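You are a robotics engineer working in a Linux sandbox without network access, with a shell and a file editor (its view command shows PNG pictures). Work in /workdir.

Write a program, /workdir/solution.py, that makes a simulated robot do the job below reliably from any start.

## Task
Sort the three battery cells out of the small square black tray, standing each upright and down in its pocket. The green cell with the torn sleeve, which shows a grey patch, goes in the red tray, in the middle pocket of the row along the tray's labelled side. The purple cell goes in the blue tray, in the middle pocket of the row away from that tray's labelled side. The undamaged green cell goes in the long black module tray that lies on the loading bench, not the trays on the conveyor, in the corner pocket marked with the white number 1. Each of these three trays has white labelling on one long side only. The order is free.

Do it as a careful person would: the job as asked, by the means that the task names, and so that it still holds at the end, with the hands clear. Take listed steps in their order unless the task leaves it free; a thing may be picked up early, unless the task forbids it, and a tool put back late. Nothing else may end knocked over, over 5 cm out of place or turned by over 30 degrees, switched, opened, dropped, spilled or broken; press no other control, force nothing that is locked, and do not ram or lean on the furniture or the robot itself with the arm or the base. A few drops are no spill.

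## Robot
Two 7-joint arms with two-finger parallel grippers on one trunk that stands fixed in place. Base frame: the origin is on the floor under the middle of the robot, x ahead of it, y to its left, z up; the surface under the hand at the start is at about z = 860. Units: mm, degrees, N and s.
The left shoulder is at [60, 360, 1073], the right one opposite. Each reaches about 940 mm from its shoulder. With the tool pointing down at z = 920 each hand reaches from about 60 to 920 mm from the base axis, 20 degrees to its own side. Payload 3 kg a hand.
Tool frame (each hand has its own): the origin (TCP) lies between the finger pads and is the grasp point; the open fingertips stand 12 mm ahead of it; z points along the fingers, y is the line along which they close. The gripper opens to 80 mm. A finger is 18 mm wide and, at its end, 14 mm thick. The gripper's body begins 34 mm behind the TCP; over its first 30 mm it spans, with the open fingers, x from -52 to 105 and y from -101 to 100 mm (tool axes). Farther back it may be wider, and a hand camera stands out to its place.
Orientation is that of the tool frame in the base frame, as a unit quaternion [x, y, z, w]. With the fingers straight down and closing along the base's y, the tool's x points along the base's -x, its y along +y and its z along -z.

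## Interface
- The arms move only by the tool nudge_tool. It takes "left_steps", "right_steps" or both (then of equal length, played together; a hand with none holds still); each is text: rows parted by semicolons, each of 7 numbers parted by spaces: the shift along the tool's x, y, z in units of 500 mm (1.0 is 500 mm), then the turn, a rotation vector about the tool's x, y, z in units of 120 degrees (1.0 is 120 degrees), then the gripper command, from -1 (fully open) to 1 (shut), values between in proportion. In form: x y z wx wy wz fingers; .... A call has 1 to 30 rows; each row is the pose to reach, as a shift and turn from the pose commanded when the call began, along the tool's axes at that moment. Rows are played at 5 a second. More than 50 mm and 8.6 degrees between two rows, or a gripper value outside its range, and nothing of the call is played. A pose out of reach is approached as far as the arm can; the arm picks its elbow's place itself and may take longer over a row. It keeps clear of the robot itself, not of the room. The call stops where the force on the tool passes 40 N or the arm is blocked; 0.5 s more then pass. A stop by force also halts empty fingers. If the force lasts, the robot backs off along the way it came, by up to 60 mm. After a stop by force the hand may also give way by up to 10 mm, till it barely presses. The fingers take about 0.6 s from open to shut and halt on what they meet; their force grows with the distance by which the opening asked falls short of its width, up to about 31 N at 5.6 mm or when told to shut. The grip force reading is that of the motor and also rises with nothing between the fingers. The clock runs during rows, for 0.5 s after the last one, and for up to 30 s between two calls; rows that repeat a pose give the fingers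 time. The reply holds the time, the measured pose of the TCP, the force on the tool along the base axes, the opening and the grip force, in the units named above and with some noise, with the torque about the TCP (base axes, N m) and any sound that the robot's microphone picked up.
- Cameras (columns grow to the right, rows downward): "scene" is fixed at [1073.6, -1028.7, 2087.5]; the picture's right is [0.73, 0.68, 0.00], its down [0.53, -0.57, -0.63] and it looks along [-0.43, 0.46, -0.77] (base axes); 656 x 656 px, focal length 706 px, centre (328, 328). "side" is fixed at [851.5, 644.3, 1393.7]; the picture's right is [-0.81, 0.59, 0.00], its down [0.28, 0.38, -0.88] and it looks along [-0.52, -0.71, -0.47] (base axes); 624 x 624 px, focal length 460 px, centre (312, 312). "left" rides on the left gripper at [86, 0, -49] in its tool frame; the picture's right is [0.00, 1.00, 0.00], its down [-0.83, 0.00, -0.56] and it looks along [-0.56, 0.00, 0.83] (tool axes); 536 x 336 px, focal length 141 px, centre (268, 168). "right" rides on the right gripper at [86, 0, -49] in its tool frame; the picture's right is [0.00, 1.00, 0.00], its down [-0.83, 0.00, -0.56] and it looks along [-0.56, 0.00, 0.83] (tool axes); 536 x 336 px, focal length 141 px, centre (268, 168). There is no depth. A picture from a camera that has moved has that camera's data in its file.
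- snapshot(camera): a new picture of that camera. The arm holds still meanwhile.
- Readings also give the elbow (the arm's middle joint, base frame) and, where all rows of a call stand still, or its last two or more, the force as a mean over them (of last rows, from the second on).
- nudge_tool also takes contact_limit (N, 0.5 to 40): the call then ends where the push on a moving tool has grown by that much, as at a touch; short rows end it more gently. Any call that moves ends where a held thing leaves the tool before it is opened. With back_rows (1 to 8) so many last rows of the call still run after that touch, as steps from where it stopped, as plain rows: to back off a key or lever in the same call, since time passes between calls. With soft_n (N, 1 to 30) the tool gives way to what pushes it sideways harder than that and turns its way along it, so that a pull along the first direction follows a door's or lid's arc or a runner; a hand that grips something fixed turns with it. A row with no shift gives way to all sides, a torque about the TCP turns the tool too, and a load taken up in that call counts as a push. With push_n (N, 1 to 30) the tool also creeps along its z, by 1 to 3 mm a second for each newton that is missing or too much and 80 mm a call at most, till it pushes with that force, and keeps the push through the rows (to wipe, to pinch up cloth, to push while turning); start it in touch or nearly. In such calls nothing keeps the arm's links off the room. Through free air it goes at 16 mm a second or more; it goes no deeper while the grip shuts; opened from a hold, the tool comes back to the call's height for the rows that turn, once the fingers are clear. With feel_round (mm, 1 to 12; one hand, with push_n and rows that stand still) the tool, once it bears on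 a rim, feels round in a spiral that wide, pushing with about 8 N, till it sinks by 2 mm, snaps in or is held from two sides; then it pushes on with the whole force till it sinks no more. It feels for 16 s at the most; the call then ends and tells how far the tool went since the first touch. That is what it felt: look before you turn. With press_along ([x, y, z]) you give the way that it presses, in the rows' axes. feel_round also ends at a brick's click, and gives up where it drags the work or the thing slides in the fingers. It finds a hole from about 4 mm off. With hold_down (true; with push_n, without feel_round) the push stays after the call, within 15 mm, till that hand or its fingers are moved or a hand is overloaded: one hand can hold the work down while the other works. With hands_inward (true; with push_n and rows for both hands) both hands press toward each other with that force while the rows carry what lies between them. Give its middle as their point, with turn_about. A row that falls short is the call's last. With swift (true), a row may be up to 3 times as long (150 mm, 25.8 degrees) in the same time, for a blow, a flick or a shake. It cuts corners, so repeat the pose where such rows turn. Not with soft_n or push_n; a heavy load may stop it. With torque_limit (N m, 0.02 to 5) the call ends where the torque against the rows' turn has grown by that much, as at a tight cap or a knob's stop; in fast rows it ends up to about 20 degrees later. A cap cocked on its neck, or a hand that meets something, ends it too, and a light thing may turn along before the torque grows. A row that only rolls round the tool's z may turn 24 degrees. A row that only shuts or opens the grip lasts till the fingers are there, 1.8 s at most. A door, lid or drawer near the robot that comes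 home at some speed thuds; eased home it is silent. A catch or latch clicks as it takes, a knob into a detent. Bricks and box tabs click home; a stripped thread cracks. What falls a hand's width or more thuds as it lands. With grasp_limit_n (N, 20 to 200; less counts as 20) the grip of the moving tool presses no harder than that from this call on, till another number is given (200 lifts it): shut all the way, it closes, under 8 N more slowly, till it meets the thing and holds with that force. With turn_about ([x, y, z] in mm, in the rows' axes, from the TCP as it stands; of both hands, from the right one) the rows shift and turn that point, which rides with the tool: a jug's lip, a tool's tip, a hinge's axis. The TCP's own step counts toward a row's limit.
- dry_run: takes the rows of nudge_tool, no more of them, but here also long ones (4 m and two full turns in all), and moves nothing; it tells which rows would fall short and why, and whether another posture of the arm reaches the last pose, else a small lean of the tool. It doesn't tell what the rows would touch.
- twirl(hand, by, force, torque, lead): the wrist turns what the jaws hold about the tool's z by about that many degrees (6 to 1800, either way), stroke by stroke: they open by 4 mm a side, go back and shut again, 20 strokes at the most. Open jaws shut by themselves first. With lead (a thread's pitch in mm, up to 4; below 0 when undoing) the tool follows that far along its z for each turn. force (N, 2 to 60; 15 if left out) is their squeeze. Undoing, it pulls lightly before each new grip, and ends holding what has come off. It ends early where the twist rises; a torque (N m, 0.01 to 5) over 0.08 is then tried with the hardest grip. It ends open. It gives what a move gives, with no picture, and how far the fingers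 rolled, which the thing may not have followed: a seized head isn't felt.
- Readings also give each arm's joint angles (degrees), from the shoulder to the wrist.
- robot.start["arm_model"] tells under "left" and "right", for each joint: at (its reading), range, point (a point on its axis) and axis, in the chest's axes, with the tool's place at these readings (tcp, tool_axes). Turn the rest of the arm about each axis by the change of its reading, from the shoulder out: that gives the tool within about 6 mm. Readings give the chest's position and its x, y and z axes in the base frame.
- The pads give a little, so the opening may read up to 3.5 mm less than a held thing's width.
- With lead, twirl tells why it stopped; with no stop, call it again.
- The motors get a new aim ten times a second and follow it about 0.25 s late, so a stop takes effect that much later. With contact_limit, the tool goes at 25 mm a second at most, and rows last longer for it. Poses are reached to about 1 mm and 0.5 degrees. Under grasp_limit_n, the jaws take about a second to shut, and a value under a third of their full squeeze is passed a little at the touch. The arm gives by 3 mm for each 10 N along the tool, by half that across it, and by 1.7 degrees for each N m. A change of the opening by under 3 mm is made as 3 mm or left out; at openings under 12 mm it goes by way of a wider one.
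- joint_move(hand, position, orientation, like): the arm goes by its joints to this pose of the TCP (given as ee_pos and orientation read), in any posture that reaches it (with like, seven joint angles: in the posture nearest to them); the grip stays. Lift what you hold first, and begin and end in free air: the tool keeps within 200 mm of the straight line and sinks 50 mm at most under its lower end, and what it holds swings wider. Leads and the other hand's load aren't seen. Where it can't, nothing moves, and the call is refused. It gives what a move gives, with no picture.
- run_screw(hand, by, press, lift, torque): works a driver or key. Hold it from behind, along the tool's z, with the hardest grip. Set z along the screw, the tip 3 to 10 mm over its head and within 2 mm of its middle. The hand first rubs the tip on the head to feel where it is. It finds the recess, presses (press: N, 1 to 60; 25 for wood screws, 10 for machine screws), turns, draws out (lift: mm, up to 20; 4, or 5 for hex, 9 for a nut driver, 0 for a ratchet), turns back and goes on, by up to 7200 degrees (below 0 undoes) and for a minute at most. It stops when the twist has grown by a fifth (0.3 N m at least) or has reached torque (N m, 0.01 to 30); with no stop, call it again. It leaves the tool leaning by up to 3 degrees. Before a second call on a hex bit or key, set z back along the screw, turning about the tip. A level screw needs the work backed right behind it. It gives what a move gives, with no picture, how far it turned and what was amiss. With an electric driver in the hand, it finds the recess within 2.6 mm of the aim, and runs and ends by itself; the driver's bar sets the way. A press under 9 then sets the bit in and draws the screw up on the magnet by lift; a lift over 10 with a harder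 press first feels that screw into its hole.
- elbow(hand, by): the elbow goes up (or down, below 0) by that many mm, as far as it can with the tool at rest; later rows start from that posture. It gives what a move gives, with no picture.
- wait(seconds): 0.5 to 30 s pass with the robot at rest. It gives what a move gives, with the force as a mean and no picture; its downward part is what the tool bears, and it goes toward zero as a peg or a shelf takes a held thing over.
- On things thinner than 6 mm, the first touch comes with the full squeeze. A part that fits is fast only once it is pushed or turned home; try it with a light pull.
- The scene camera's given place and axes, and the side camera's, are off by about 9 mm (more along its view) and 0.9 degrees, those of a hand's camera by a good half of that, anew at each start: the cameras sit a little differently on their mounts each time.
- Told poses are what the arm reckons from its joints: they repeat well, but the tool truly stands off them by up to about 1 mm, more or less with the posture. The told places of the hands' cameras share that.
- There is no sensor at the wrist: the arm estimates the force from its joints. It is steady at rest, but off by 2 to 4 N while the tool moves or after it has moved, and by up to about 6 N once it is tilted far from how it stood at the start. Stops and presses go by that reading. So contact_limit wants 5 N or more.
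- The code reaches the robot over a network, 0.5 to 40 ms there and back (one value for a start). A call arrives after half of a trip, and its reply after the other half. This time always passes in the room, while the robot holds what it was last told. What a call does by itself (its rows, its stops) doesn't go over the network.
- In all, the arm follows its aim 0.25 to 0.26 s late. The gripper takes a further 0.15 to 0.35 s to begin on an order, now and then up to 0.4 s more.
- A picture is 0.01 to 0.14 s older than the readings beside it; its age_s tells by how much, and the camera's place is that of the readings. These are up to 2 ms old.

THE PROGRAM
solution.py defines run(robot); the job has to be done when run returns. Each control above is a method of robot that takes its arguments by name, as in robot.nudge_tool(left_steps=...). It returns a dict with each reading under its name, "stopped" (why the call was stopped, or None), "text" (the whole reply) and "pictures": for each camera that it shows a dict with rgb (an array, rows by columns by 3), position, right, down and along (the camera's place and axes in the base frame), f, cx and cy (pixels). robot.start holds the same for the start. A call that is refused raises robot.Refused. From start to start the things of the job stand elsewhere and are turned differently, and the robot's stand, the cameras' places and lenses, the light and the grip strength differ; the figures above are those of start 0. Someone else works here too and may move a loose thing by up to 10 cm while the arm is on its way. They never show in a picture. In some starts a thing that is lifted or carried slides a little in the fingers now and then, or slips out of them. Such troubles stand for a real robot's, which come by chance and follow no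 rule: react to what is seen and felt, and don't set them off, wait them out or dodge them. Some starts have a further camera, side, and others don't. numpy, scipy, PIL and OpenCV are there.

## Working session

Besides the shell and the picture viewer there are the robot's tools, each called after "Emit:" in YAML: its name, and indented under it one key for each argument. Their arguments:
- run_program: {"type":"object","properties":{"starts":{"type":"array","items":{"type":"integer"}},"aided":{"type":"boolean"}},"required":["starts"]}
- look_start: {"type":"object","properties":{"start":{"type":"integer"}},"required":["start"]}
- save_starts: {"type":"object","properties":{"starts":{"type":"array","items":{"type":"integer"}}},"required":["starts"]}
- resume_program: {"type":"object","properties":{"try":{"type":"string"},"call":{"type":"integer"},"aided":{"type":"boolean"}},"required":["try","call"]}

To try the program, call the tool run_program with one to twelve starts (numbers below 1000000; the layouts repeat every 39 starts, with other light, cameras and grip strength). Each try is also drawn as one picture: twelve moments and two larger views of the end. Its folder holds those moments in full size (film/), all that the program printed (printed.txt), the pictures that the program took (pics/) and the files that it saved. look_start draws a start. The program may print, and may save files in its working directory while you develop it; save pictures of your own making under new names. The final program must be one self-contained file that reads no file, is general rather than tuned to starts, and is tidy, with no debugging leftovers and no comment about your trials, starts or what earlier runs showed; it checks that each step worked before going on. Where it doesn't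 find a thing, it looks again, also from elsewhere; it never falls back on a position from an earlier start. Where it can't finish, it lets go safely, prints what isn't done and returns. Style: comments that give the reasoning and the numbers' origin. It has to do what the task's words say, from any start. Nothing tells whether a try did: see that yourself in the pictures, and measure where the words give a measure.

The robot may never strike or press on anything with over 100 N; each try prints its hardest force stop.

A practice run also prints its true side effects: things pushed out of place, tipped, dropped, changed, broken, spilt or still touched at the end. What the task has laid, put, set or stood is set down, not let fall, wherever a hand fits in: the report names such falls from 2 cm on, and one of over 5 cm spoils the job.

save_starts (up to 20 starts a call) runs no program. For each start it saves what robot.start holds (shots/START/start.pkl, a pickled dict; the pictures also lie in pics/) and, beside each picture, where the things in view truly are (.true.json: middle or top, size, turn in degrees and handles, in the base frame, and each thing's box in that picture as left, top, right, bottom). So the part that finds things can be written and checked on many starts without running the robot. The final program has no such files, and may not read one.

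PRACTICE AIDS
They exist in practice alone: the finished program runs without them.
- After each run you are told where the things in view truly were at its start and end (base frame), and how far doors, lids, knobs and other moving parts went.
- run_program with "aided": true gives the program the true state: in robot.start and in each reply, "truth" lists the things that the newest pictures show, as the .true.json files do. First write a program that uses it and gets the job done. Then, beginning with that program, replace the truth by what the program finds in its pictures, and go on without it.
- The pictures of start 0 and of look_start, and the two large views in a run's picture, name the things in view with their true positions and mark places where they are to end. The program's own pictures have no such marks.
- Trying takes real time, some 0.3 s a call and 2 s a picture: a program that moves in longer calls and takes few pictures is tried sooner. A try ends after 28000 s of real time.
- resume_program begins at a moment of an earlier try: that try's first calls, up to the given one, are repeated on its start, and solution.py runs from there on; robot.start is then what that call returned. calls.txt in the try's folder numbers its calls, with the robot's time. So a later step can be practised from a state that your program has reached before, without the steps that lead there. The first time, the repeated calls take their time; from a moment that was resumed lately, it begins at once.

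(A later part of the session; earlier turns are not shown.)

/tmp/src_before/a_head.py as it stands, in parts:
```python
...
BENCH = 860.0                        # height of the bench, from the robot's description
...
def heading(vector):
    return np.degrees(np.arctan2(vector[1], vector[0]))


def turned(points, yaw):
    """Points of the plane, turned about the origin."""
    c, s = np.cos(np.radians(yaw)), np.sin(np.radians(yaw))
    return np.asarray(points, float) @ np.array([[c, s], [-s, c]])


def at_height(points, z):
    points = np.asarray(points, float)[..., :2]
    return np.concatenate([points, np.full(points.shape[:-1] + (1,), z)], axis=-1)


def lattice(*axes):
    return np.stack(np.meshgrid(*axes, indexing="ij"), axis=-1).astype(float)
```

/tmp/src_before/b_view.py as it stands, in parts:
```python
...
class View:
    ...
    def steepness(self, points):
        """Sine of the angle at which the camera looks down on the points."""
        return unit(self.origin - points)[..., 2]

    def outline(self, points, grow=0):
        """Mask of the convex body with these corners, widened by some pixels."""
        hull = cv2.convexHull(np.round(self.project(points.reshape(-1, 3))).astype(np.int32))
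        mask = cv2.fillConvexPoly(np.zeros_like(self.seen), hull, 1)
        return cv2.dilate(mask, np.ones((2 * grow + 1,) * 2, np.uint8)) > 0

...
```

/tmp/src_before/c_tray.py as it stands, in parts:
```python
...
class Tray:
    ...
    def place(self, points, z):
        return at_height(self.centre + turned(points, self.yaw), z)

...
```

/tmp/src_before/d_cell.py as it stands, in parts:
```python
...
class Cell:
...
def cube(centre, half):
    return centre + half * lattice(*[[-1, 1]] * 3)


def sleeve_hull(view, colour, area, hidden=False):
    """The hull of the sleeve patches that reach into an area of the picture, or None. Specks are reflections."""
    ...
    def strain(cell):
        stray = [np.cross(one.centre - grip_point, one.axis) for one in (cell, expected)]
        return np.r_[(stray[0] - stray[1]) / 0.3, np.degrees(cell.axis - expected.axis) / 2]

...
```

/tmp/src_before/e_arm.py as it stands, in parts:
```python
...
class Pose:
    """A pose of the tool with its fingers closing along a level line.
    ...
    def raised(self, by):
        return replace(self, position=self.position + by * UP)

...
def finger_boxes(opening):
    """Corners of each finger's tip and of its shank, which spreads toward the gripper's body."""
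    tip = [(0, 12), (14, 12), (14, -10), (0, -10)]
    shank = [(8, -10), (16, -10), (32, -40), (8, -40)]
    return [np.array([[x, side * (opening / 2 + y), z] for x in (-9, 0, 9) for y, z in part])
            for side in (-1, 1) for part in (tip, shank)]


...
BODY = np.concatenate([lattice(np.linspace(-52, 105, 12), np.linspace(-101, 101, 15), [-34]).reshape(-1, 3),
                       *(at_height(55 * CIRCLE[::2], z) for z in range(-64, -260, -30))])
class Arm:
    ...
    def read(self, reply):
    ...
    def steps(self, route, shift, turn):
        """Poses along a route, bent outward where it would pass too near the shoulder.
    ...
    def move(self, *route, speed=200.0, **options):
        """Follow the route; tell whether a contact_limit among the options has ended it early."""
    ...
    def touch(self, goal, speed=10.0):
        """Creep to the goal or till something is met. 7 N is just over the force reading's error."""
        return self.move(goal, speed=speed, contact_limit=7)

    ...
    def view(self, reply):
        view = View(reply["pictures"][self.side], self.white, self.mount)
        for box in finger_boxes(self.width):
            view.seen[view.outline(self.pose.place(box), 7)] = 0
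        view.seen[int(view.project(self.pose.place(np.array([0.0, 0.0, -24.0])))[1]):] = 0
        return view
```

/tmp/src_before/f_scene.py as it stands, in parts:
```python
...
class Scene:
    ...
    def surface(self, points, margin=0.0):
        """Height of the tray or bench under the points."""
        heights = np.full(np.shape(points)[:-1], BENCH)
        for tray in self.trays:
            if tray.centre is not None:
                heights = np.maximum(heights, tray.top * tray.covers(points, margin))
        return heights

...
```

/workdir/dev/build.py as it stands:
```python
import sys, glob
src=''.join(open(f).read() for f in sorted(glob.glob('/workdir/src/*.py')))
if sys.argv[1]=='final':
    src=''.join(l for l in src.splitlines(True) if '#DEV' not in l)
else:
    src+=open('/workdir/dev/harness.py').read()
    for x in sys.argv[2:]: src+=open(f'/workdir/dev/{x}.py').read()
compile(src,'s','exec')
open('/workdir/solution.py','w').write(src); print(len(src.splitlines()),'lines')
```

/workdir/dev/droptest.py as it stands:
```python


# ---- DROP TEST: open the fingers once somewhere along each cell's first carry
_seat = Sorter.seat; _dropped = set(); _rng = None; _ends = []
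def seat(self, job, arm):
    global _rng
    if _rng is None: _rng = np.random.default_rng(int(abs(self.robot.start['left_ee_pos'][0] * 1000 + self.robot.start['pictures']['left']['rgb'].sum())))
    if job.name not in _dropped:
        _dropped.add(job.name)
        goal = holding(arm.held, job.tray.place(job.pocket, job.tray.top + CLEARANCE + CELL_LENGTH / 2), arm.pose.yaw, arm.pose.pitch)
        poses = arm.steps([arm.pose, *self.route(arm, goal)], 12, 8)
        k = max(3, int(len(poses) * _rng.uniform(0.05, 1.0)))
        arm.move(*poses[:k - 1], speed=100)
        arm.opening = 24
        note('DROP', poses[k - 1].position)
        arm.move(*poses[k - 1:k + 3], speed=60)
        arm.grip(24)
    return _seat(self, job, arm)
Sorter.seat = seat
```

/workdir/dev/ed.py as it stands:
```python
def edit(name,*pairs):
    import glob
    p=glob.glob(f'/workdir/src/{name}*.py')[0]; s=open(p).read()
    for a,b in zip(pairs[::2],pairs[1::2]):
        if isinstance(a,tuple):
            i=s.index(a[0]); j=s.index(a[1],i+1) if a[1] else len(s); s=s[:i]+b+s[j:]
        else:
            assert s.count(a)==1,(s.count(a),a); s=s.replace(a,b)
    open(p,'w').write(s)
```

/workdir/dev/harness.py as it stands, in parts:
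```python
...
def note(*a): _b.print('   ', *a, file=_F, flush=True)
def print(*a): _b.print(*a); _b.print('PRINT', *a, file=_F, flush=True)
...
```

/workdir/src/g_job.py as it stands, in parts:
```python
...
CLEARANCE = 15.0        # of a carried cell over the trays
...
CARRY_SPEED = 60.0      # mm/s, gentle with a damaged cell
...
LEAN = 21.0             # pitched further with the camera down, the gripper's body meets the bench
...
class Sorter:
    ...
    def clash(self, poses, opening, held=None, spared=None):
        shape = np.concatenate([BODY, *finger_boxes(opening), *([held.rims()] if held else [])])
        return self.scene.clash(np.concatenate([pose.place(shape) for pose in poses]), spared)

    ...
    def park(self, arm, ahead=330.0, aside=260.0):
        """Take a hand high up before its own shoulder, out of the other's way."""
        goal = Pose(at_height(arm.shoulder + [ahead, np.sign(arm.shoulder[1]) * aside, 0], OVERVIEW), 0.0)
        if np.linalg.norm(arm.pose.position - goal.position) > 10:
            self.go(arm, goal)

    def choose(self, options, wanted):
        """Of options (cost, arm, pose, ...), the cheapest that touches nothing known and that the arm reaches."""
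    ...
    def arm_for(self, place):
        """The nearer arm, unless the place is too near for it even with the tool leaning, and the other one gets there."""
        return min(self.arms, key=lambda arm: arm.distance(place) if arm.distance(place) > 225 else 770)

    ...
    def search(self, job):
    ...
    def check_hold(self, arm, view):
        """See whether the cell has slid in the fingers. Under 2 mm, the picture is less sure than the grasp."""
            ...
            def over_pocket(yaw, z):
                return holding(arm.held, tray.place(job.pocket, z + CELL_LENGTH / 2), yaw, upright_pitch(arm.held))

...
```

View /workdir/pics/m.png

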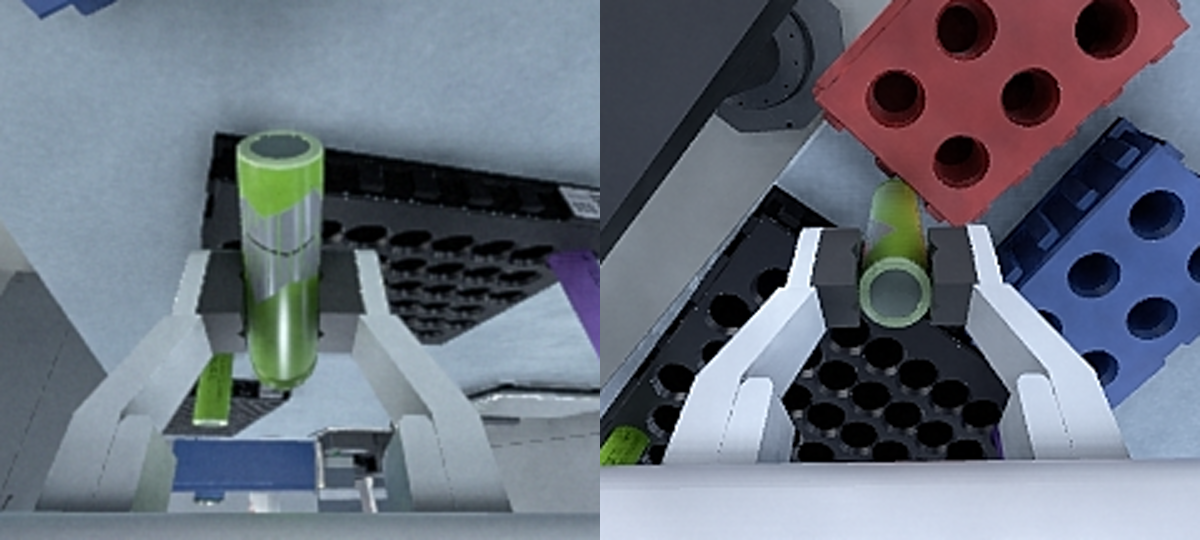

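```bash
cd /workdir/dev; cat > e43.py <<'E'
from ed import edit
edit('d_',"""    hull = sleeve_hull(view, expected.colour, view.outline(cube(grip_point, 12)))
""","""    area = view.outline(np.vstack([cube(grip_point, 12), expected.foot, expected.head]))
    hull = sleeve_hull(view, expected.colour, area)
""",
"""    return centre + half * lattice(*[[-1, 1]] * 3)""","""    return centre + half * lattice(*[[-1, 1]] * 3).reshape(-1, 3)""")
edit('g_',
"""CLEARANCE = 15.0        # of a carried cell over the trays
""","""CLEARANCE = 15.0        # of the hand over things, and of a cell that is held still
SLIDE = 33.0            # from the fingertips to the cell's head: so far it can slide down and still be held
""",
("    def clash(self, poses","    def park("),
'''    def clash(self, poses, opening, spared=None):
        hand = np.concatenate([BODY, *finger_boxes(opening)])
        return self.scene.clash(np.concatenate([pose.place(hand) for pose in poses]), spared)

    def closeness(self, arm, poses):
        """How far the hand lacks clearance at these poses, and how far a cell that slid in it would reach into things."""
        cost = self.clash([pose.raised(3 - CLEARANCE) for pose in poses], arm.width)
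        if arm.held:
            cost += self.scene.clash(np.concatenate([pose.raised(-SLIDE).place(arm.held.rims()) for pose in poses]))
        return cost

    def over_trays(self, held, poses):
        """Poses 10 mm apart, raised with ramps so that even a cell that has slid clears the trays by 2 mm.

        It would drag a tray along with a force too small to be felt.
        """
        rims = np.array([pose.place(held.rims()) for pose in poses])
        lifts = self.scene.surface(rims, 12).max(axis=1) + SLIDE + 2 - rims[..., 2].min(axis=1)
        lifts = ndimage.grey_dilation(lifts, structure=-6.0 * np.abs(np.arange(-8, 9)))
        return [pose.raised(max(lift, 0)) for pose, lift in zip(poses, lifts)]

    def route(self, arm, goal):
        """Up and across to over the goal, by the lowest and straightest way that is clear."""
        # From high up, the arm comes down on its way, as it reaches less far up there.
        level = min(max(arm.pose.position[2], goal.position[2]), BENCH + 145)
        across = at_height(turned([0, 1], heading(goal.position - arm.pose.position)), 0.0)
        # A cell is rather carried round things than over them: should it slip, it must not fall far.
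        ways = [((30 if arm.held else 1) * rise + abs(aside) / 15, rise, aside, share)
                for rise in (0, 8, 16, 30, 55, 90, 140) for aside in (0, 50, -50, 100, -100)
                for share in ((0.5, 0.15, 0.85) if aside and arm.held else (0.5,))]
        best = (np.inf, None)
        for cost, rise, aside, share in sorted(ways):
            if cost > best[0]:
                break
            first, last = (pose.raised(max(level + rise - pose.position[2], 0)) for pose in (arm.pose, goal))
            # The arm reaches few places with the tool on its side, so it travels with it near upright.
            start, end = (replace(pose, pitch=min(pose.pitch, LEAN)) for pose in (first, last))
            line = arm.steps([start, end], 10, 8)
            bend = line[int(share * len(line))]
            stops = [first, start, replace(bend, position=bend.position + aside * across), end, last]
            poses = arm.steps(stops, 10, 7.5)
            if arm.held:
                if aside and stops[2].position[0] < self.scene.front + 40:
                    continue
                stops = poses = self.over_trays(arm.held, poses)
            if rise:
                cost += arm.strain(first) + arm.strain(last) - arm.strain(arm.pose) - arm.strain(goal)
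            cost += self.closeness(arm, poses)
            if cost < best[0]:
                best = (cost, stops)
                chosen = rise, aside, share  #DEV
        if arm.held: note("route", round(best[0]), chosen)  #DEV
        return best[1]

    def go(self, arm, goal):
        """Move to the goal. A held cell is left over it, as it may have slid on the way."""
        if arm.held:
            arm.move(*self.route(arm, goal), speed=CARRY_SPEED)
        else:
            arm.move(*self.route(arm, goal), goal)

''',
"""        arm, pose = self.choose([(cost + arm.strain(pose) + self.clash([pose.raised(-CLEARANCE)], arm.width, arm.held),
                                  arm, pose) for arm in arms for cost, pose in poses], "look")
""","""        _, pose = self.choose([(cost + arm.strain(pose) + self.closeness(arm, [pose.raised(-3)]), arm, pose)
                               for cost, pose in poses], "look")
""",
"def look(self, arms, poses):","def look(self, arm, poses):",
("        return [self.look([arm], [((back","    def look_from"),
"""        spots = [((back + rise) / 4, at_height(place[:2] - turned([back, 0], bearing), BENCH + rise))
                 for back in (-80, -40, 0, 40, 80, 130) for rise in (lowest, 185, 230)]
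        return [self.look(arm, [(cost, Pose(spot, bearing + twist)) for cost, spot in spots]) for twist in twists]

""",
"self.look([self.arm_for(point)], poses)","self.look(self.arm_for(point), poses)",
"""            self.go(arm, over_pocket(pose.yaw, tray.top + CLEARANCE))
""","""            self.go(arm, over_pocket(pose.yaw, tray.top + CLEARANCE))
            self.check_hold(arm, arm.look())
            arm.touch(over_pocket(pose.yaw, tray.top + CLEARANCE), 25)
""")
E
python3 e43.py; cd ..; grep -n "self.clash(\|\.route(" src/*.py dev/droptest.py | cut -c1-170; python3 dev/build.py dev droptest
```

```text
src/g_job.py:60:        cost = self.clash([pose.raised(3 - CLEARANCE) for pose in poses], arm.width)
src/g_job.py:111:            arm.move(*self.route(arm, goal), speed=CARRY_SPEED)
src/g_job.py:113:            arm.move(*self.route(arm, goal), goal)
src/g_job.py:347:        return [(arm.strain(pose) + self.clash([pose], SIDE_OPENING, spared=job), pose) for pose in poses]
src/g_job.py:367:            cost += self.clash([pose.raised(1)], opening, spared=job)           # the tips may just touch a tray
src/g_job.py:471:                    cost = costs[index] + arm.strain(pose) + self.clash([pose.raised(2)], arm.width + 26)
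src/g_job.py:492:                   + self.clash(poses, SIDE_OPENING), 500)
dev/droptest.py:11:        poses = arm.steps([arm.pose, *self.route(arm, goal)], 12, 8)
1600 lines
```

Emit:
run_program:
  starts: [42,45,63,50,57,47]
  aided: true

```text
start 42: the program ran to its end; ended at 736 s after 598 calls; force stops 0; side effects: none; picture: runs/022_start42/film.png
truly, at the start (base frame, mm): torn battery cell middle [334.0, 104.0, 898.0], turned -179.0 degrees; reject tray middle front pocket top [352.0, 316.0, 864.0], turned 93.0 degrees; purple battery cell middle [478.0, 103.0, 898.0], turned 178.0 degrees; sample tray middle back pocket top [524.0, 437.0, 864.0], turned 145.0 degrees; green battery cell middle [323.0, -20.0, 898.0], turned 180.0 degrees; module tray front left corner pocket top [363.0, -614.0, 866.0], turned -16.0 degrees; tester contact lid middle [767.0, 355.0, 1004.0], turned to 100.0 degrees (shut 0.0, open 100.0); tester power switch middle [674.0, 451.0, 912.0], turned to 0.0 degrees (shut 0.0, open 90.0); sample tray middle [509.0, 448.0, 873.0], turned 145.0 degrees; kitchen scale tare button middle [709.0, -395.0, 879.0], slid to -0.0 (shut 0.0, open 2.0); kitchen scale middle [795.0, -340.0, 869.0], turned -90.0 degrees; scan button middle [782.0, -468.0, 890.0], slid to -0.0 (shut 0.0, open 4.0); reject tray middle [353.0, 298.0, 873.0], turned 93.0 degrees; code reader middle [787.0, -468.0, 876.0], turned 180.0 degrees; cell tester plug middle [917.0, 200.0, 955.0], turned -90.0 degrees; cell tester cord middle [869.0, 241.0, 875.0]
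truly, at the end (base frame, mm): torn battery cell middle [352.0, 316.0, 896.0], turned -142.0 degrees; reject tray middle front pocket top [352.0, 316.0, 864.0], turned 93.0 degrees; purple battery cell middle [524.0, 437.0, 896.0], turned 2.0 degrees; sample tray middle back pocket top [524.0, 437.0, 864.0], turned 145.0 degrees; green battery cell middle [363.0, -614.0, 898.0], turned -49.0 degrees; module tray front left corner pocket top [363.0, -614.0, 866.0], turned -16.0 degrees; sample tray middle [509.0, 448.0, 873.0], turned 145.0 degrees; module tray middle [362.0, -370.0, 870.0], turned -16.0 degrees; tester power switch middle [674.0, 451.0, 912.0], turned to 0.0 degrees (shut 0.0, open 90.0); reject tray middle [353.0, 298.0, 873.0], turned 93.0 degrees
truly, parts that move: tester contact lid turns from 0 (shut) to 100 (open) degrees: 100 at the start, 100 to 100 on the way, 100 at the end; tester power switch turns from 0 (shut) to 90 (open) degrees: 0 at the start, 0 to 0 on the way, 0 at the end; kitchen scale tare button slides from 0 (shut) to 2 (open) mm: -0 at the start, -0 to -0 on the way, -0 at the end; scan button slides from 0 (shut) to 4 (open) mm: -0 at the start, -0 to -0 on the way, -0 at the end; charger mode switch turns from -60 (shut) to 60 (open) degrees: 0 at the start, 0 to 0 on the way, 0 at the end; charger start button slides from 0 (shut) to 4 (open) mm: -0 at the start, -0 to -0 on the way, -0 at the end; charger lid turns from 0 (shut) to 100 (open) degrees: 100 at the start, 100 to 100 on the way, 100 at the end
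torn green cell: the cell has left the fingers; looking again
torn green cell: the cell has left the fingers; looking again
torn green cell: the cell has moved; looking again
purple cell: the cell has left the fingers; looking again
undamaged green cell: the cell has slid in the fingers; looking again
undamaged green cell: the cell has left the fingers; looking again
undamaged green cell: the cell has left the fingers; looking again
The torn green cell stands in the red tray.
The purple cell stands in the blue tray.
The undamaged green cell stands in the module tray.

start 45: the program ran to its end; ended at 1422 s after 1361 calls; force stops 0; side effects: none; picture: runs/022_start45/film.png
truly, at the start (base frame, mm): torn battery cell middle [321.0, 62.0, 898.0], turned -179.0 degrees; reject tray middle front pocket top [289.0, 230.0, 864.0], turned 180.0 degrees; purple battery cell middle [465.0, 61.0, 898.0], turned 178.0 degrees; sample tray middle back pocket top [391.0, 209.0, 864.0], turned 0.0 degrees; green battery cell middle [310.0, -62.0, 898.0], turned 180.0 degrees; module tray front left corner pocket top [418.0, -240.0, 866.0], turned 164.0 degrees; sample tray middle [409.0, 209.0, 873.0], turned 0.0 degrees; tester contact lid middle [817.0, 405.0, 1004.0], turned to 100.0 degrees (shut 0.0, open 100.0); kitchen scale tare button middle [759.0, -345.0, 879.0], slid to -0.0 (shut 0.0, open 2.0); kitchen scale middle [845.0, -290.0, 869.0], turned -90.0 degrees; reject tray middle [307.0, 230.0, 873.0], turned 180.0 degrees; tester power switch middle [724.0, 501.0, 912.0], turned to 0.0 degrees (shut 0.0, open 90.0); spare tray middle [387.0, 0.0, 870.0], turned 180.0 degrees
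truly, at the end (base frame, mm): torn battery cell middle [289.0, 230.0, 896.0], turned 39.0 degrees; reject tray middle front pocket top [289.0, 230.0, 864.0], turned -180.0 degrees; purple battery cell middle [393.0, 209.0, 896.0], turned -4.0 degrees; sample tray middle back pocket top [392.0, 209.0, 864.0], turned 1.0 degrees; green battery cell middle [171.0, -123.0, 55.0], turned -135.0 degrees; module tray front left corner pocket top [418.0, -240.0, 866.0], turned 164.0 degrees; module tray middle [417.0, -484.0, 870.0], turned 164.0 degrees; tester power switch middle [724.0, 501.0, 912.0], turned to 0.0 degrees (shut 0.0, open 90.0)
truly, parts that move: tester contact lid turns from 0 (shut) to 100 (open) degrees: 100 at the start, 100 to 100 on the way, 100 at the end; kitchen scale tare button slides from 0 (shut) to 2 (open) mm: -0 at the start, -0 to -0 on the way, -0 at the end; tester power switch turns from 0 (shut) to 90 (open) degrees: 0 at the start, 0 to 0 on the way, 0 at the end; scan button slides from 0 (shut) to 4 (open) mm: -0 at the start, -0 to -0 on the way, -0 at the end; charger start button slides from 0 (shut) to 4 (open) mm: -0 at the start, -0 to -0 on the way, -0 at the end; charger mode switch turns from -60 (shut) to 60 (open) degrees: 0 at the start, 0 to 0 on the way, 0 at the end; charger lid turns from 0 (shut) to 100 (open) degrees: 100 at the start, 100 to 100 on the way, 100 at the end
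torn green cell: the cell has left the fingers; looking again
torn green cell: the cell has left the fingers; looking again
torn green cell: the cell has left the fingers; looking again
torn green cell: the cell has left the fingers; looking again
torn green cell: the cell has moved; looking again
purple cell: the cell has left the fingers; looking again
purple cell: the cell has left the fingers; looking again
undamaged green cell: the cell has left the fingers; looking again
undamaged green cell: it is nowhere to be seen on the bench; looking again
undamaged green cell: there is no room or reach to look; looking again
undamaged green cell: there is no room or reach to look; looking again
undamaged green cell: the right arm has fallen short; looking again
undamaged green cell: there is no room or reach to look; looking again
undamaged green cell: there is no room or reach to look; looking again
undamaged green cell: there is no room or reach to look; looking again
undamaged green cell: there is no room or reach to look; looking again
The torn green cell stands in the red tray.
The purple cell stands in the blue tray.
Not done: the undamaged green cell: there is no room or reach to look

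start 63: the program ran to its end; ended at 907 s after 699 calls; force stops 0; side effects: none; picture: runs/022_start63/film.png
truly, at the start (base frame, mm): torn battery cell middle [584.0, 50.0, 898.0], turned -179.0 degrees; reject tray middle front pocket top [546.0, 377.0, 864.0], turned 26.0 degrees; purple battery cell middle [728.0, 49.0, 898.0], turned 178.0 degrees; sample tray middle back pocket top [554.0, 186.0, 864.0], turned 125.0 degrees; green battery cell middle [573.0, -74.0, 898.0], turned 180.0 degrees; module tray front left corner pocket top [519.0, -397.0, 866.0], turned 177.0 degrees; sample tray middle [543.0, 201.0, 873.0], turned 125.0 degrees; reject tray middle [530.0, 369.0, 873.0], turned 26.0 degrees; spare tray middle [650.0, -12.0, 870.0], turned 180.0 degrees
truly, at the end (base frame, mm): torn battery cell middle [546.0, 377.0, 896.0], turned -24.0 degrees; reject tray middle front pocket top [546.0, 377.0, 864.0], turned 26.0 degrees; purple battery cell middle [1168.0, 6.0, 869.0], turned 178.0 degrees; sample tray middle back pocket top [554.0, 186.0, 864.0], turned 125.0 degrees; green battery cell middle [519.0, -397.0, 898.0], turned -176.0 degrees; module tray front left corner pocket top [519.0, -397.0, 866.0], turned 177.0 degrees; module tray middle [575.0, -634.0, 870.0], turned 177.0 degrees; reject tray middle [530.0, 369.0, 873.0], turned 26.0 degrees
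truly, parts that move: tester power switch turns from 0 (shut) to 90 (open) degrees: 0 at the start, 0 to 0 on the way, 0 at the end; tester contact lid turns from 0 (shut) to 100 (open) degrees: 100 at the start, 100 to 100 on the way, 100 at the end; kitchen scale tare button slides from 0 (shut) to 2 (open) mm: -0 at the start, -0 to -0 on the way, -0 at the end
torn green cell: the cell has left the fingers; looking again
purple cell: the cell has left the fingers; looking again
purple cell: it is nowhere to be seen on the bench; looking again
purple cell: it is nowhere to be seen on the bench; looking again
undamaged green cell: the cell has left the fingers; looking again
purple cell: it is nowhere to be seen on the bench; looking again
purple cell: it is nowhere to be seen on the bench; looking again
purple cell: it is nowhere to be seen on the bench; looking again
purple cell: it is nowhere to be seen on the bench; looking again
The torn green cell stands in the red tray.
Not done: the purple cell: it is nowhere to be seen on the bench
The undamaged green cell stands in the module tray.

start 50: the program ran to its end; ended at 466 s after 384 calls; force stops 0; side effects: none; picture: runs/022_start50/film.png
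truly, at the start (base frame, mm): torn battery cell middle [402.0, 12.0, 898.0], turned -179.0 degrees; reject tray middle front pocket top [490.0, 420.0, 864.0], turned 104.0 degrees; purple battery cell middle [546.0, 11.0, 898.0], turned 178.0 degrees; sample tray middle back pocket top [767.0, 86.0, 864.0], turned -116.0 degrees; green battery cell middle [391.0, -112.0, 898.0], turned 180.0 degrees; module tray front left corner pocket top [353.0, -801.0, 866.0], turned -4.0 degrees; tester contact pin middle [756.0, 355.0, 1026.0], slid to -0.0 (shut 0.0, open 4.0); tester contact lid middle [767.0, 355.0, 1004.0], turned to 100.0 degrees (shut 0.0, open 100.0); kitchen scale tare button middle [709.0, -395.0, 879.0], slid to -0.0 (shut 0.0, open 2.0); cell tester plug middle [917.0, 200.0, 955.0], turned -90.0 degrees; sample tray middle [759.0, 70.0, 873.0], turned -116.0 degrees; kitchen scale middle [795.0, -340.0, 869.0], turned -90.0 degrees; cell tester cord middle [869.0, 241.0, 875.0]; tester power switch middle [674.0, 451.0, 912.0], turned to 0.0 degrees (shut 0.0, open 90.0); spare tray middle [468.0, -50.0, 870.0], turned 180.0 degrees; reject tray middle [494.0, 403.0, 873.0], turned 104.0 degrees
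truly, at the end (base frame, mm): torn battery cell middle [490.0, 421.0, 896.0], turned -90.0 degrees; reject tray middle front pocket top [490.0, 420.0, 864.0], turned 104.0 degrees; purple battery cell middle [768.0, 85.0, 896.0], turned 178.0 degrees; sample tray middle back pocket top [767.0, 86.0, 864.0], turned -117.0 degrees; green battery cell middle [353.0, -801.0, 898.0], turned -29.0 degrees; module tray front left corner pocket top [353.0, -801.0, 866.0], turned -4.0 degrees; module tray middle [303.0, -562.0, 870.0], turned -4.0 degrees; reject tray middle [494.0, 403.0, 873.0], turned 104.0 degrees; tester power switch middle [674.0, 451.0, 912.0], turned to 0.0 degrees (shut 0.0, open 90.0)
truly, parts that move: tester contact pin slides from 0 (shut) to 4 (open) mm: -0 at the start, -0 to -0 on the way, -0 at the end; tester contact lid turns from 0 (shut) to 100 (open) degrees: 100 at the start, 100 to 100 on the way, 100 at the end; kitchen scale tare button slides from 0 (shut) to 2 (open) mm: -0 at the start, -0 to -0 on the way, -0 at the end; tester power switch turns from 0 (shut) to 90 (open) degrees: 0 at the start, 0 to 0 on the way, 0 at the end; scan button slides from 0 (shut) to 4 (open) mm: -0 at the start, -0 to -0 on the way, -0 at the end; charger start button slides from 0 (shut) to 4 (open) mm: -0 at the start, -0 to -0 on the way, -0 at the end; charger mode switch turns from -60 (shut) to 60 (open) degrees: 0 at the start, 0 to 0 on the way, 0 at the end; charger lid turns from 0 (shut) to 100 (open) degrees: 100 at the start, 100 to 100 on the way, 100 at the end
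torn green cell: the cell has left the fingers; looking again
purple cell: the cell has left the fingers; looking again
undamaged green cell: the cell has left the fingers; looking again
The torn green cell stands in the red tray.
The purple cell stands in the blue tray.
The undamaged green cell stands in the module tray.

start 57: the program ran to its end; ended at 593 s after 446 calls; force stops 0; side effects: none; picture: runs/022_start57/film.png
truly, at the start (base frame, mm): torn battery cell middle [433.0, 12.0, 898.0], turned -179.0 degrees; reject tray middle front pocket top [382.0, 414.0, 864.0], turned 113.0 degrees; purple battery cell middle [578.0, 12.0, 898.0], turned 178.0 degrees; sample tray middle back pocket top [755.0, 78.0, 864.0], turned 20.0 degrees; green battery cell middle [423.0, -112.0, 898.0], turned 180.0 degrees; module tray front left corner pocket top [444.0, -772.0, 866.0], turned -18.0 degrees; spare tray middle [500.0, -50.0, 870.0], turned 180.0 degrees; module tray middle [454.0, -528.0, 870.0], turned -18.0 degrees; kitchen scale tare button middle [809.0, -345.0, 879.0], slid to -0.0 (shut 0.0, open 2.0); sample tray middle [772.0, 84.0, 873.0], turned 20.0 degrees; reject tray middle [389.0, 397.0, 873.0], turned 113.0 degrees; kitchen scale middle [895.0, -290.0, 869.0], turned -90.0 degrees; tester contact pin middle [856.0, 405.0, 1026.0], slid to -0.0 (shut 0.0, open 4.0)
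truly, at the end (base frame, mm): torn battery cell middle [381.0, 414.0, 896.0], turned -180.0 degrees; reject tray middle front pocket top [382.0, 414.0, 864.0], turned 113.0 degrees; purple battery cell middle [755.0, 78.0, 896.0], turned 150.0 degrees; sample tray middle back pocket top [755.0, 78.0, 864.0], turned 20.0 degrees; green battery cell middle [445.0, -772.0, 898.0], turned 82.0 degrees; module tray front left corner pocket top [444.0, -772.0, 866.0], turned -18.0 degrees; module tray middle [454.0, -528.0, 870.0], turned -18.0 degrees; reject tray middle [389.0, 397.0, 873.0], turned 113.0 degrees
truly, parts that move: kitchen scale tare button slides from 0 (shut) to 2 (open) mm: -0 at the start, -0 to -0 on the way, -0 at the end; tester contact pin slides from 0 (shut) to 4 (open) mm: -0 at the start, -0 to -0 on the way, -0 at the end; tester power switch turns from 0 (shut) to 90 (open) degrees: 0 at the start, 0 to 0 on the way, 0 at the end; tester contact lid turns from 0 (shut) to 100 (open) degrees: 100 at the start, 100 to 100 on the way, 100 at the end; scan button slides from 0 (shut) to 4 (open) mm: -0 at the start, -0 to -0 on the way, -0 at the end; charger start button slides from 0 (shut) to 4 (open) mm: -0 at the start, -0 to -0 on the way, -0 at the end; charger mode switch turns from -60 (shut) to 60 (open) degrees: 0 at the start, 0 to 0 on the way, 0 at the end; charger lid turns from 0 (shut) to 100 (open) degrees: 100 at the start, 100 to 100 on the way, 100 at the end
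torn green cell: the cell has left the fingers; looking again
purple cell: the cell has left the fingers; looking again
undamaged green cell: the cell has left the fingers; looking again
undamaged green cell: the cell has left the fingers; looking again
The torn green cell stands in the red tray.
The purple cell stands in the blue tray.
The undamaged green cell stands in the module tray.

start 47: the program ran to its end; ended at 864 s after 692 calls; force stops 0; side effects: none; picture: runs/022_start47/film.png
truly, at the start (base frame, mm): torn battery cell middle [384.0, 43.0, 898.0], turned -179.0 degrees; reject tray middle front pocket top [406.0, 435.0, 864.0], turned 77.0 degrees; purple battery cell middle [528.0, 42.0, 898.0], turned 178.0 degrees; sample tray middle back pocket top [380.0, 233.0, 864.0], turned 167.0 degrees; green battery cell middle [373.0, -81.0, 898.0], turned 180.0 degrees; module tray front left corner pocket top [386.0, -419.0, 866.0], turned -180.0 degrees; tester contact lid middle [817.0, 305.0, 1004.0], turned to 100.0 degrees (shut 0.0, open 100.0); tester power switch middle [724.0, 401.0, 912.0], turned to 0.0 degrees (shut 0.0, open 90.0); reject tray middle [402.0, 418.0, 873.0], turned 77.0 degrees; spare tray middle [450.0, -19.0, 870.0], turned 180.0 degrees; sample tray middle [362.0, 237.0, 873.0], turned 167.0 degrees
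truly, at the end (base frame, mm): torn battery cell middle [408.0, 436.0, 896.0], turned 75.0 degrees; reject tray middle front pocket top [407.0, 435.0, 864.0], turned 77.0 degrees; purple battery cell middle [380.0, 233.0, 896.0], turned 134.0 degrees; sample tray middle back pocket top [380.0, 233.0, 864.0], turned 167.0 degrees; green battery cell middle [386.0, -419.0, 898.0], turned -107.0 degrees; module tray front left corner pocket top [386.0, -419.0, 866.0], turned -180.0 degrees; module tray middle [454.0, -653.0, 870.0], turned -180.0 degrees; reject tray middle [403.0, 418.0, 873.0], turned 77.0 degrees
truly, parts that move: tester contact lid turns from 0 (shut) to 100 (open) degrees: 100 at the start, 100 to 100 on the way, 100 at the end; tester power switch turns from 0 (shut) to 90 (open) degrees: 0 at the start, 0 to 0 on the way, 0 at the end; kitchen scale tare button slides from 0 (shut) to 2 (open) mm: -0 at the start, -0 to -0 on the way, -0 at the end; scan button slides from 0 (shut) to 4 (open) mm: -0 at the start, -0 to -0 on the way, -0 at the end
torn green cell: the cell has left the fingers; looking again
purple cell: the cell has left the fingers; looking again
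undamaged green cell: the cell has left the fingers; looking again
undamaged green cell: the cell has left the fingers; looking again
undamaged green cell: the cell has left the fingers; looking again
undamaged green cell: the cell has left the fingers; looking again
undamaged green cell: the cell has left the fingers; looking again
The torn green cell stands in the red tray.
The purple cell stands in the blue tray.
The undamaged green cell stands in the module tray.
```

```bash
cd /workdir/dev; cat > slips.py <<'E'
import re,glob,sys,numpy as np
nat=[];frc={}
for f in sorted(glob.glob('/workdir/runs/0[12]*/dbg.txt')):
    run=f.split('/')[-2]
    if int(run[:3])<int(sys.argv[1]): continue
    L=open(f).read().split('\n'); moves=[]; forced=False
    for i,l in enumerate(L):
        m=re.match(r'(\d+) ([LR]) (\d+) t (\S+) (\[.*?\]) F .* w (\S+) (\S+)',l)
        if m: moves.append((i,np.array(eval(m[5])),float(m[6]),float(m[7])))
        if 'DROP' in l: forced=True
        if 'left the fingers' in l or 'has slid' in l:
            k=max(j for j,mv in enumerate(moves) if mv[2]>14 and mv[3]>10)
            a,b=moves[k][1],moves[k+1][1]
            nm={'torn':'torn','purp':'purple','unda':'green'}[l[6:10]]
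            ts=[]
            for x in L[moves[k][0]:]:
                if 'grasp the cell' in x: break
                if f'TRUE {nm} battery' in x: ts.append((np.array(eval(re.search(r'\[.*\]',x)[0])),x.split()[-1]))
            if not ts: continue
            p,t=ts[-1]; d=b-a; u=np.clip((p-a)[:2]@d[:2]/max(d[:2]@d[:2],1),0,1); off=np.linalg.norm((p-a-u*d)[:2])
            if forced: frc.setdefault(run[:3],[]).append(int(off) if p[2]>800 else 9999)
            else: nat.append((run,'slid' if 'slid' in l else 'out','carry' if np.linalg.norm(d[:2])>10 else 'up' if d[2]>3 else 'down' if d[2]<-3 else 'still',int(off),int(p[2]),t))
            forced=False
for k,v in frc.items(): print(k,sorted(v))
from collections import Counter
print(Counter((n[0][:3],n[1],n[2]) for n in nat))
print([n[3:] for n in nat if n[2]=='carry'])
E
python3 slips.py 13; ls ../runs | cut -c1-3 | uniq -c | tr '\n' ' '
```

```text
013 [1, 3, 13, 18, 19, 26, 32, 37, 95, 118, 171]
019 [0, 1, 1, 1, 2, 2, 3, 5, 7, 10, 16, 19, 21, 29, 32, 35, 38, 39, 39, 48]
020 [0, 0, 0, 1, 1, 6, 9, 10, 12, 18, 22, 37, 38, 44, 125, 133, 335]
021 [0, 0, 0, 0, 1, 2, 3, 4, 8, 10, 18, 19, 25, 27, 30, 31, 32, 33, 75, 117, 121, 9999]
022 [0, 0, 1, 2, 17, 20, 25, 29, 30, 34, 41, 42, 42, 77, 215, 451]
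Counter({('021', 'slid', 'still'): 14, ('021', 'out', 'carry'): 12, ('022', 'out', 'carry'): 12, ('019', 'out', 'carry'): 9, ('017', 'out', 'carry'): 8, ('019', 'out', 'up'): 8, ('018', 'out', 'carry'): 4, ('019', 'slid', 'still'): 4, ('021', 'out', 'up'): 4, ('016', 'out', 'carry'): 3, ('018', 'slid', 'still'): 3, ('020', 'out', 'up'): 3, ('020', 'out', 'carry'): 3, ('020', 'slid', 'still'): 2, ('013', 'out', 'up'): 1, ('014', 'out', 'carry'): 1, ('016', 'out', 'up'): 1, ('017', 'out', 'down'): 1, ('017', 'out', 'up'): 1, ('019', 'out', 'still'): 1, ('022', 'slid', 'still'): 1, ('022', 'out', 'up'): 1})
[(36, 869, '90'), (0, 869, '90'), (0, 892, '0'), (0, 892, '0'), (3, 892, '0'), (1, 892, '0'), (14, 869, '90'), (1, 869, '90'), (6, 869, '90'), (1, 892, '0'), (23, 889, '90'), (14, 869, '90'), (50, 869, '90'), (36, 869, '90'), (2, 869, '90'), (0, 892, '0'), (0, 889, '90'), (1, 892, '0'), (103, 869, '90'), (40, 869, '90'), (25, 869, '90'), (32, 889, '90'), (101, 869, '90'), (17, 869, '90'), (51, 869, '90'), (138, 869, '90'), (6, 869, '90'), (2, 895, '90'), (74, 869, '90'), (4, 869, '90'), (2, 892, '0'), (1, 869, '90'), (1, 869, '90'), (0, 869, '90'), (0, 869, '90'), (0, 869, '90'), (29, 869, '90'), (11, 869, '90'), (106, 869, '90'), (1, 892, '0'), (69, 869, '90'), (0, 869, '90'), (8, 869, '90'), (20, 869, '90'), (40, 880, '68'), (153, 55, '90'), (126, 869, '90'), (73, 869, '90'), (0, 892, '0'), (39, 869, '90'), (0, 869, '90'), (2, 892, '0')]
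      1 003       1 004       8 005       1 006       1 007       1 008       2 009       4 010       6 011       3 012       4 013       6 014       6 015       6 016      12 017      10 018       8 019       6 020       8 021       6 022 
```

```bash
cd /workdir/dev; cat > e44.py <<'E'
from ed import edit
edit('g_',
"""CLEARANCE = 15.0        # of the hand over things, and of a cell that is held still
""","""CLEARANCE = 15.0        # of the hand and a carried cell over things
""",
("    def clash(self, poses","    def route("),
'''    def clash(self, poses, opening, held=None, spared=None):
        shape = np.concatenate([BODY, *finger_boxes(opening), *([held.rims()] if held else [])])
        return self.scene.clash(np.concatenate([pose.place(shape) for pose in poses]), spared)

''',
("            poses = arm.steps(stops, 10, 7.5)","    def park("),
'''            if arm.held and aside and stops[2].position[0] < self.scene.front + 40:
                continue
            if rise:
                cost += arm.strain(first) + arm.strain(last) - arm.strain(arm.pose) - arm.strain(goal)
            cost += self.clash([pose.raised(3 - CLEARANCE) for pose in arm.steps(stops, 12, 8)], arm.width, arm.held)
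            if cost < best[0]:
                best = (cost, stops)
        return best[1]

    def go(self, arm, goal):
        if arm.held:
            self.carry(arm, goal)
        else:
            arm.move(*self.route(arm, goal), goal)

    def carry(self, arm, goal):
        """Take the held cell to the goal, and look at it before each tray on the way and every 30 mm over it.

        A cell that slides down catches on a tray and drags it along, with too little force to be felt.
        Once it has slid, the hand goes on so high that it cannot catch.
        """
        def may_catch(pose):
            rims = pose.place(held.rims())
            return self.scene.clash(at_height(rims, max(rims[:, 2].min() - SLIDE, BENCH))) > 0

        held, poses = arm.held, arm.steps(self.route(arm, goal), 10, 7.5)
        leg, lift = [], 0.0
        for pose, following in zip(poses, poses[1:]):
            leg.append(pose.raised(lift))
            if not lift and np.linalg.norm((pose.position - arm.pose.position)[:2]) > 25 and may_catch(following):
                arm.move(*leg, speed=CARRY_SPEED)
                if not self.check_hold(arm, arm.look()) or np.linalg.norm(arm.held.centre - held.centre) > 6:
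                    lift = SLIDE + 5 - CLEARANCE
                    note("lift")  #DEV
                leg = [pose.raised(lift)]
        arm.move(*leg, poses[-1].raised(lift), speed=CARRY_SPEED)
        arm.touch(goal.raised(lift), 25)

''',
"""self.closeness(arm, [pose.raised(-3)]), arm, pose)
                               for cost, pose in poses], "look")""","""self.clash([pose.raised(-CLEARANCE)], arm.width, arm.held),
                                arm, pose) for cost, pose in poses], "look")""",
"""            self.check_hold(arm, arm.look())
            arm.touch(over_pocket(pose.yaw, tray.top + CLEARANCE), 25)
""","",
"""            arm.move(aim, speed=CARRY_SPEED)
            arm.touch(aim.raised(tray.floor - tray.top - 4 - 3))
""","""            if not arm.touch(aim, 25):
                arm.touch(aim.raised(tray.floor - tray.top - 4 - 3))
""")
E
python3 e44.py; cd ..; python3 dev/build.py dev; grep -n -B12 -A3 "fallen short" runs/022_start45/dbg.txt | cut -c1-150; grep -n "cell fit" runs/022_start45/dbg.txt | tail -3
```

```text
1579 lines
964-    option look 33.8 right [ 205.74  187.21 1005.  ] -75 0
965-770 R 5 t 899.3 [204.8, 187.2, 1005.3] F [-0.7, -0.6, 1.6] w 79.9 0.0  
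966-772 SNAP 154 right
967-    option look 17.8 right [ 216.03  225.86 1005.  ] 15 0
968-773 dry right hand would fall short: row 2, 3, 4 (row 2: the arm would meet the other arm; short by 11.0 mm and 15.0 degrees; no clear posture rea
969-    option look 27.8 right [ 216.03  225.86 1045.  ] 15 0
970-774 dry right hand would fall short: row 2, 3, 4 (row 2: the arm would meet the other arm; short by 18.0 mm and 16.0 degrees; no clear posture rea
971-    option look 27.8 right [ 205.74  187.21 1005.  ] 15 0
972-775 dry right hand would fall short: row 2, 3, 4 (row 2: the arm would meet the other arm; short by 7.0 mm and 14.0 degrees; another posture of th
973-    option look 37.8 right [ 205.74  187.21 1045.  ] 15 0
974-777 R 12 t 902.5 [205.6, 187.4, 1025.4] F [-1.0, 0.6, 0.8] w 79.9 0.2  
975-779 R 22 t 908.2 [389.4, -620.7, 1179.4] F [0.8, 1.2, 1.0] w 79.9 0.1  
976:PRINT undamaged green cell: the right arm has fallen short; looking again
977-    option look 20.8 right [ 216.03  225.86 1005.  ] 45 0
978-782 R 22 t 914.6 [234.3, 156.7, 1023.5] F [-0.4, -1.7, 2.7] w 79.9 0.1  
979-783 R 2 t 915.5 [216.7, 225.2, 1005.1] F [0.5, -2.4, 1.9] w 79.9 0.0  
568:    cell fit [436.59 103.6  882.67] [ 0.09 -0.86  0.51] 2.03 -1.7
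582:    cell fit [436.95 110.08 881.09] [-0.06  0.91 -0.4 ] 0.22 -0.4
631:    cell fit [ 508.71 -147.75  893.65] [ 0.  0. -1.] 0.13 1.1
```

```bash
cd /workdir/dev; python3 - <<'E'
from ed import edit
edit('f_',"places = places[(areas > 90) & (view.steepness(places) > 0.4)]","places = places[(areas > 90) & (view.steepness(places) > 0.4) & (places[:, 0] > self.front - 40)]")
E
cd ..; python3 dev/build.py dev; for f in runs/02[012]*/dbg.txt; do awk -v f=$f '/TRUE .* battery/{t=$0} /grasp the cell/{g=$0} /has moved/{print substr(f,6,11), substr(g,27,60), substr(t,10,60)}' $f; done
```

```text
1579 lines
020_start41 482.8 right [463.95 -49.74 876.15] 28 0 green battery cell [543.0, -55.0, 869.0] 28.0 90
020_start47 480.7 left [498.65 132.45 876.15] -7 0 purple battery cell [482.0, 229.0, 869.0] -148.0 90
020_start60 314.3 left [ 478.89 -102.28  876.15] 79 -20 torn battery cell [586.0, -102.0, 869.0] -117.0 90
020_start76 309.1 right [ 355.71 -736.15  876.15] 0 -20 green battery cell [423.0, -827.0, 869.0] 38.0 90
021_start45 481.3 right [ 373.7  -111.56  876.15] 13 0 green battery cell [285.0, -108.0, 869.0] -26.0 90
021_start57 312.8 right [ 389.8  -195.99  876.15] -64 -20 green battery cell [377.0, -298.0, 869.0] -177.0 90
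022_start42 489.7 left [338.36 216.42 876.15] -72 10 torn battery cell [411.0, 196.0, 869.0] -70.0 90
022_start45 470.6 left [566.88 295.9  876.15] -206 -20 torn battery cell [520.0, 380.0, 869.0] 25.0 90
```

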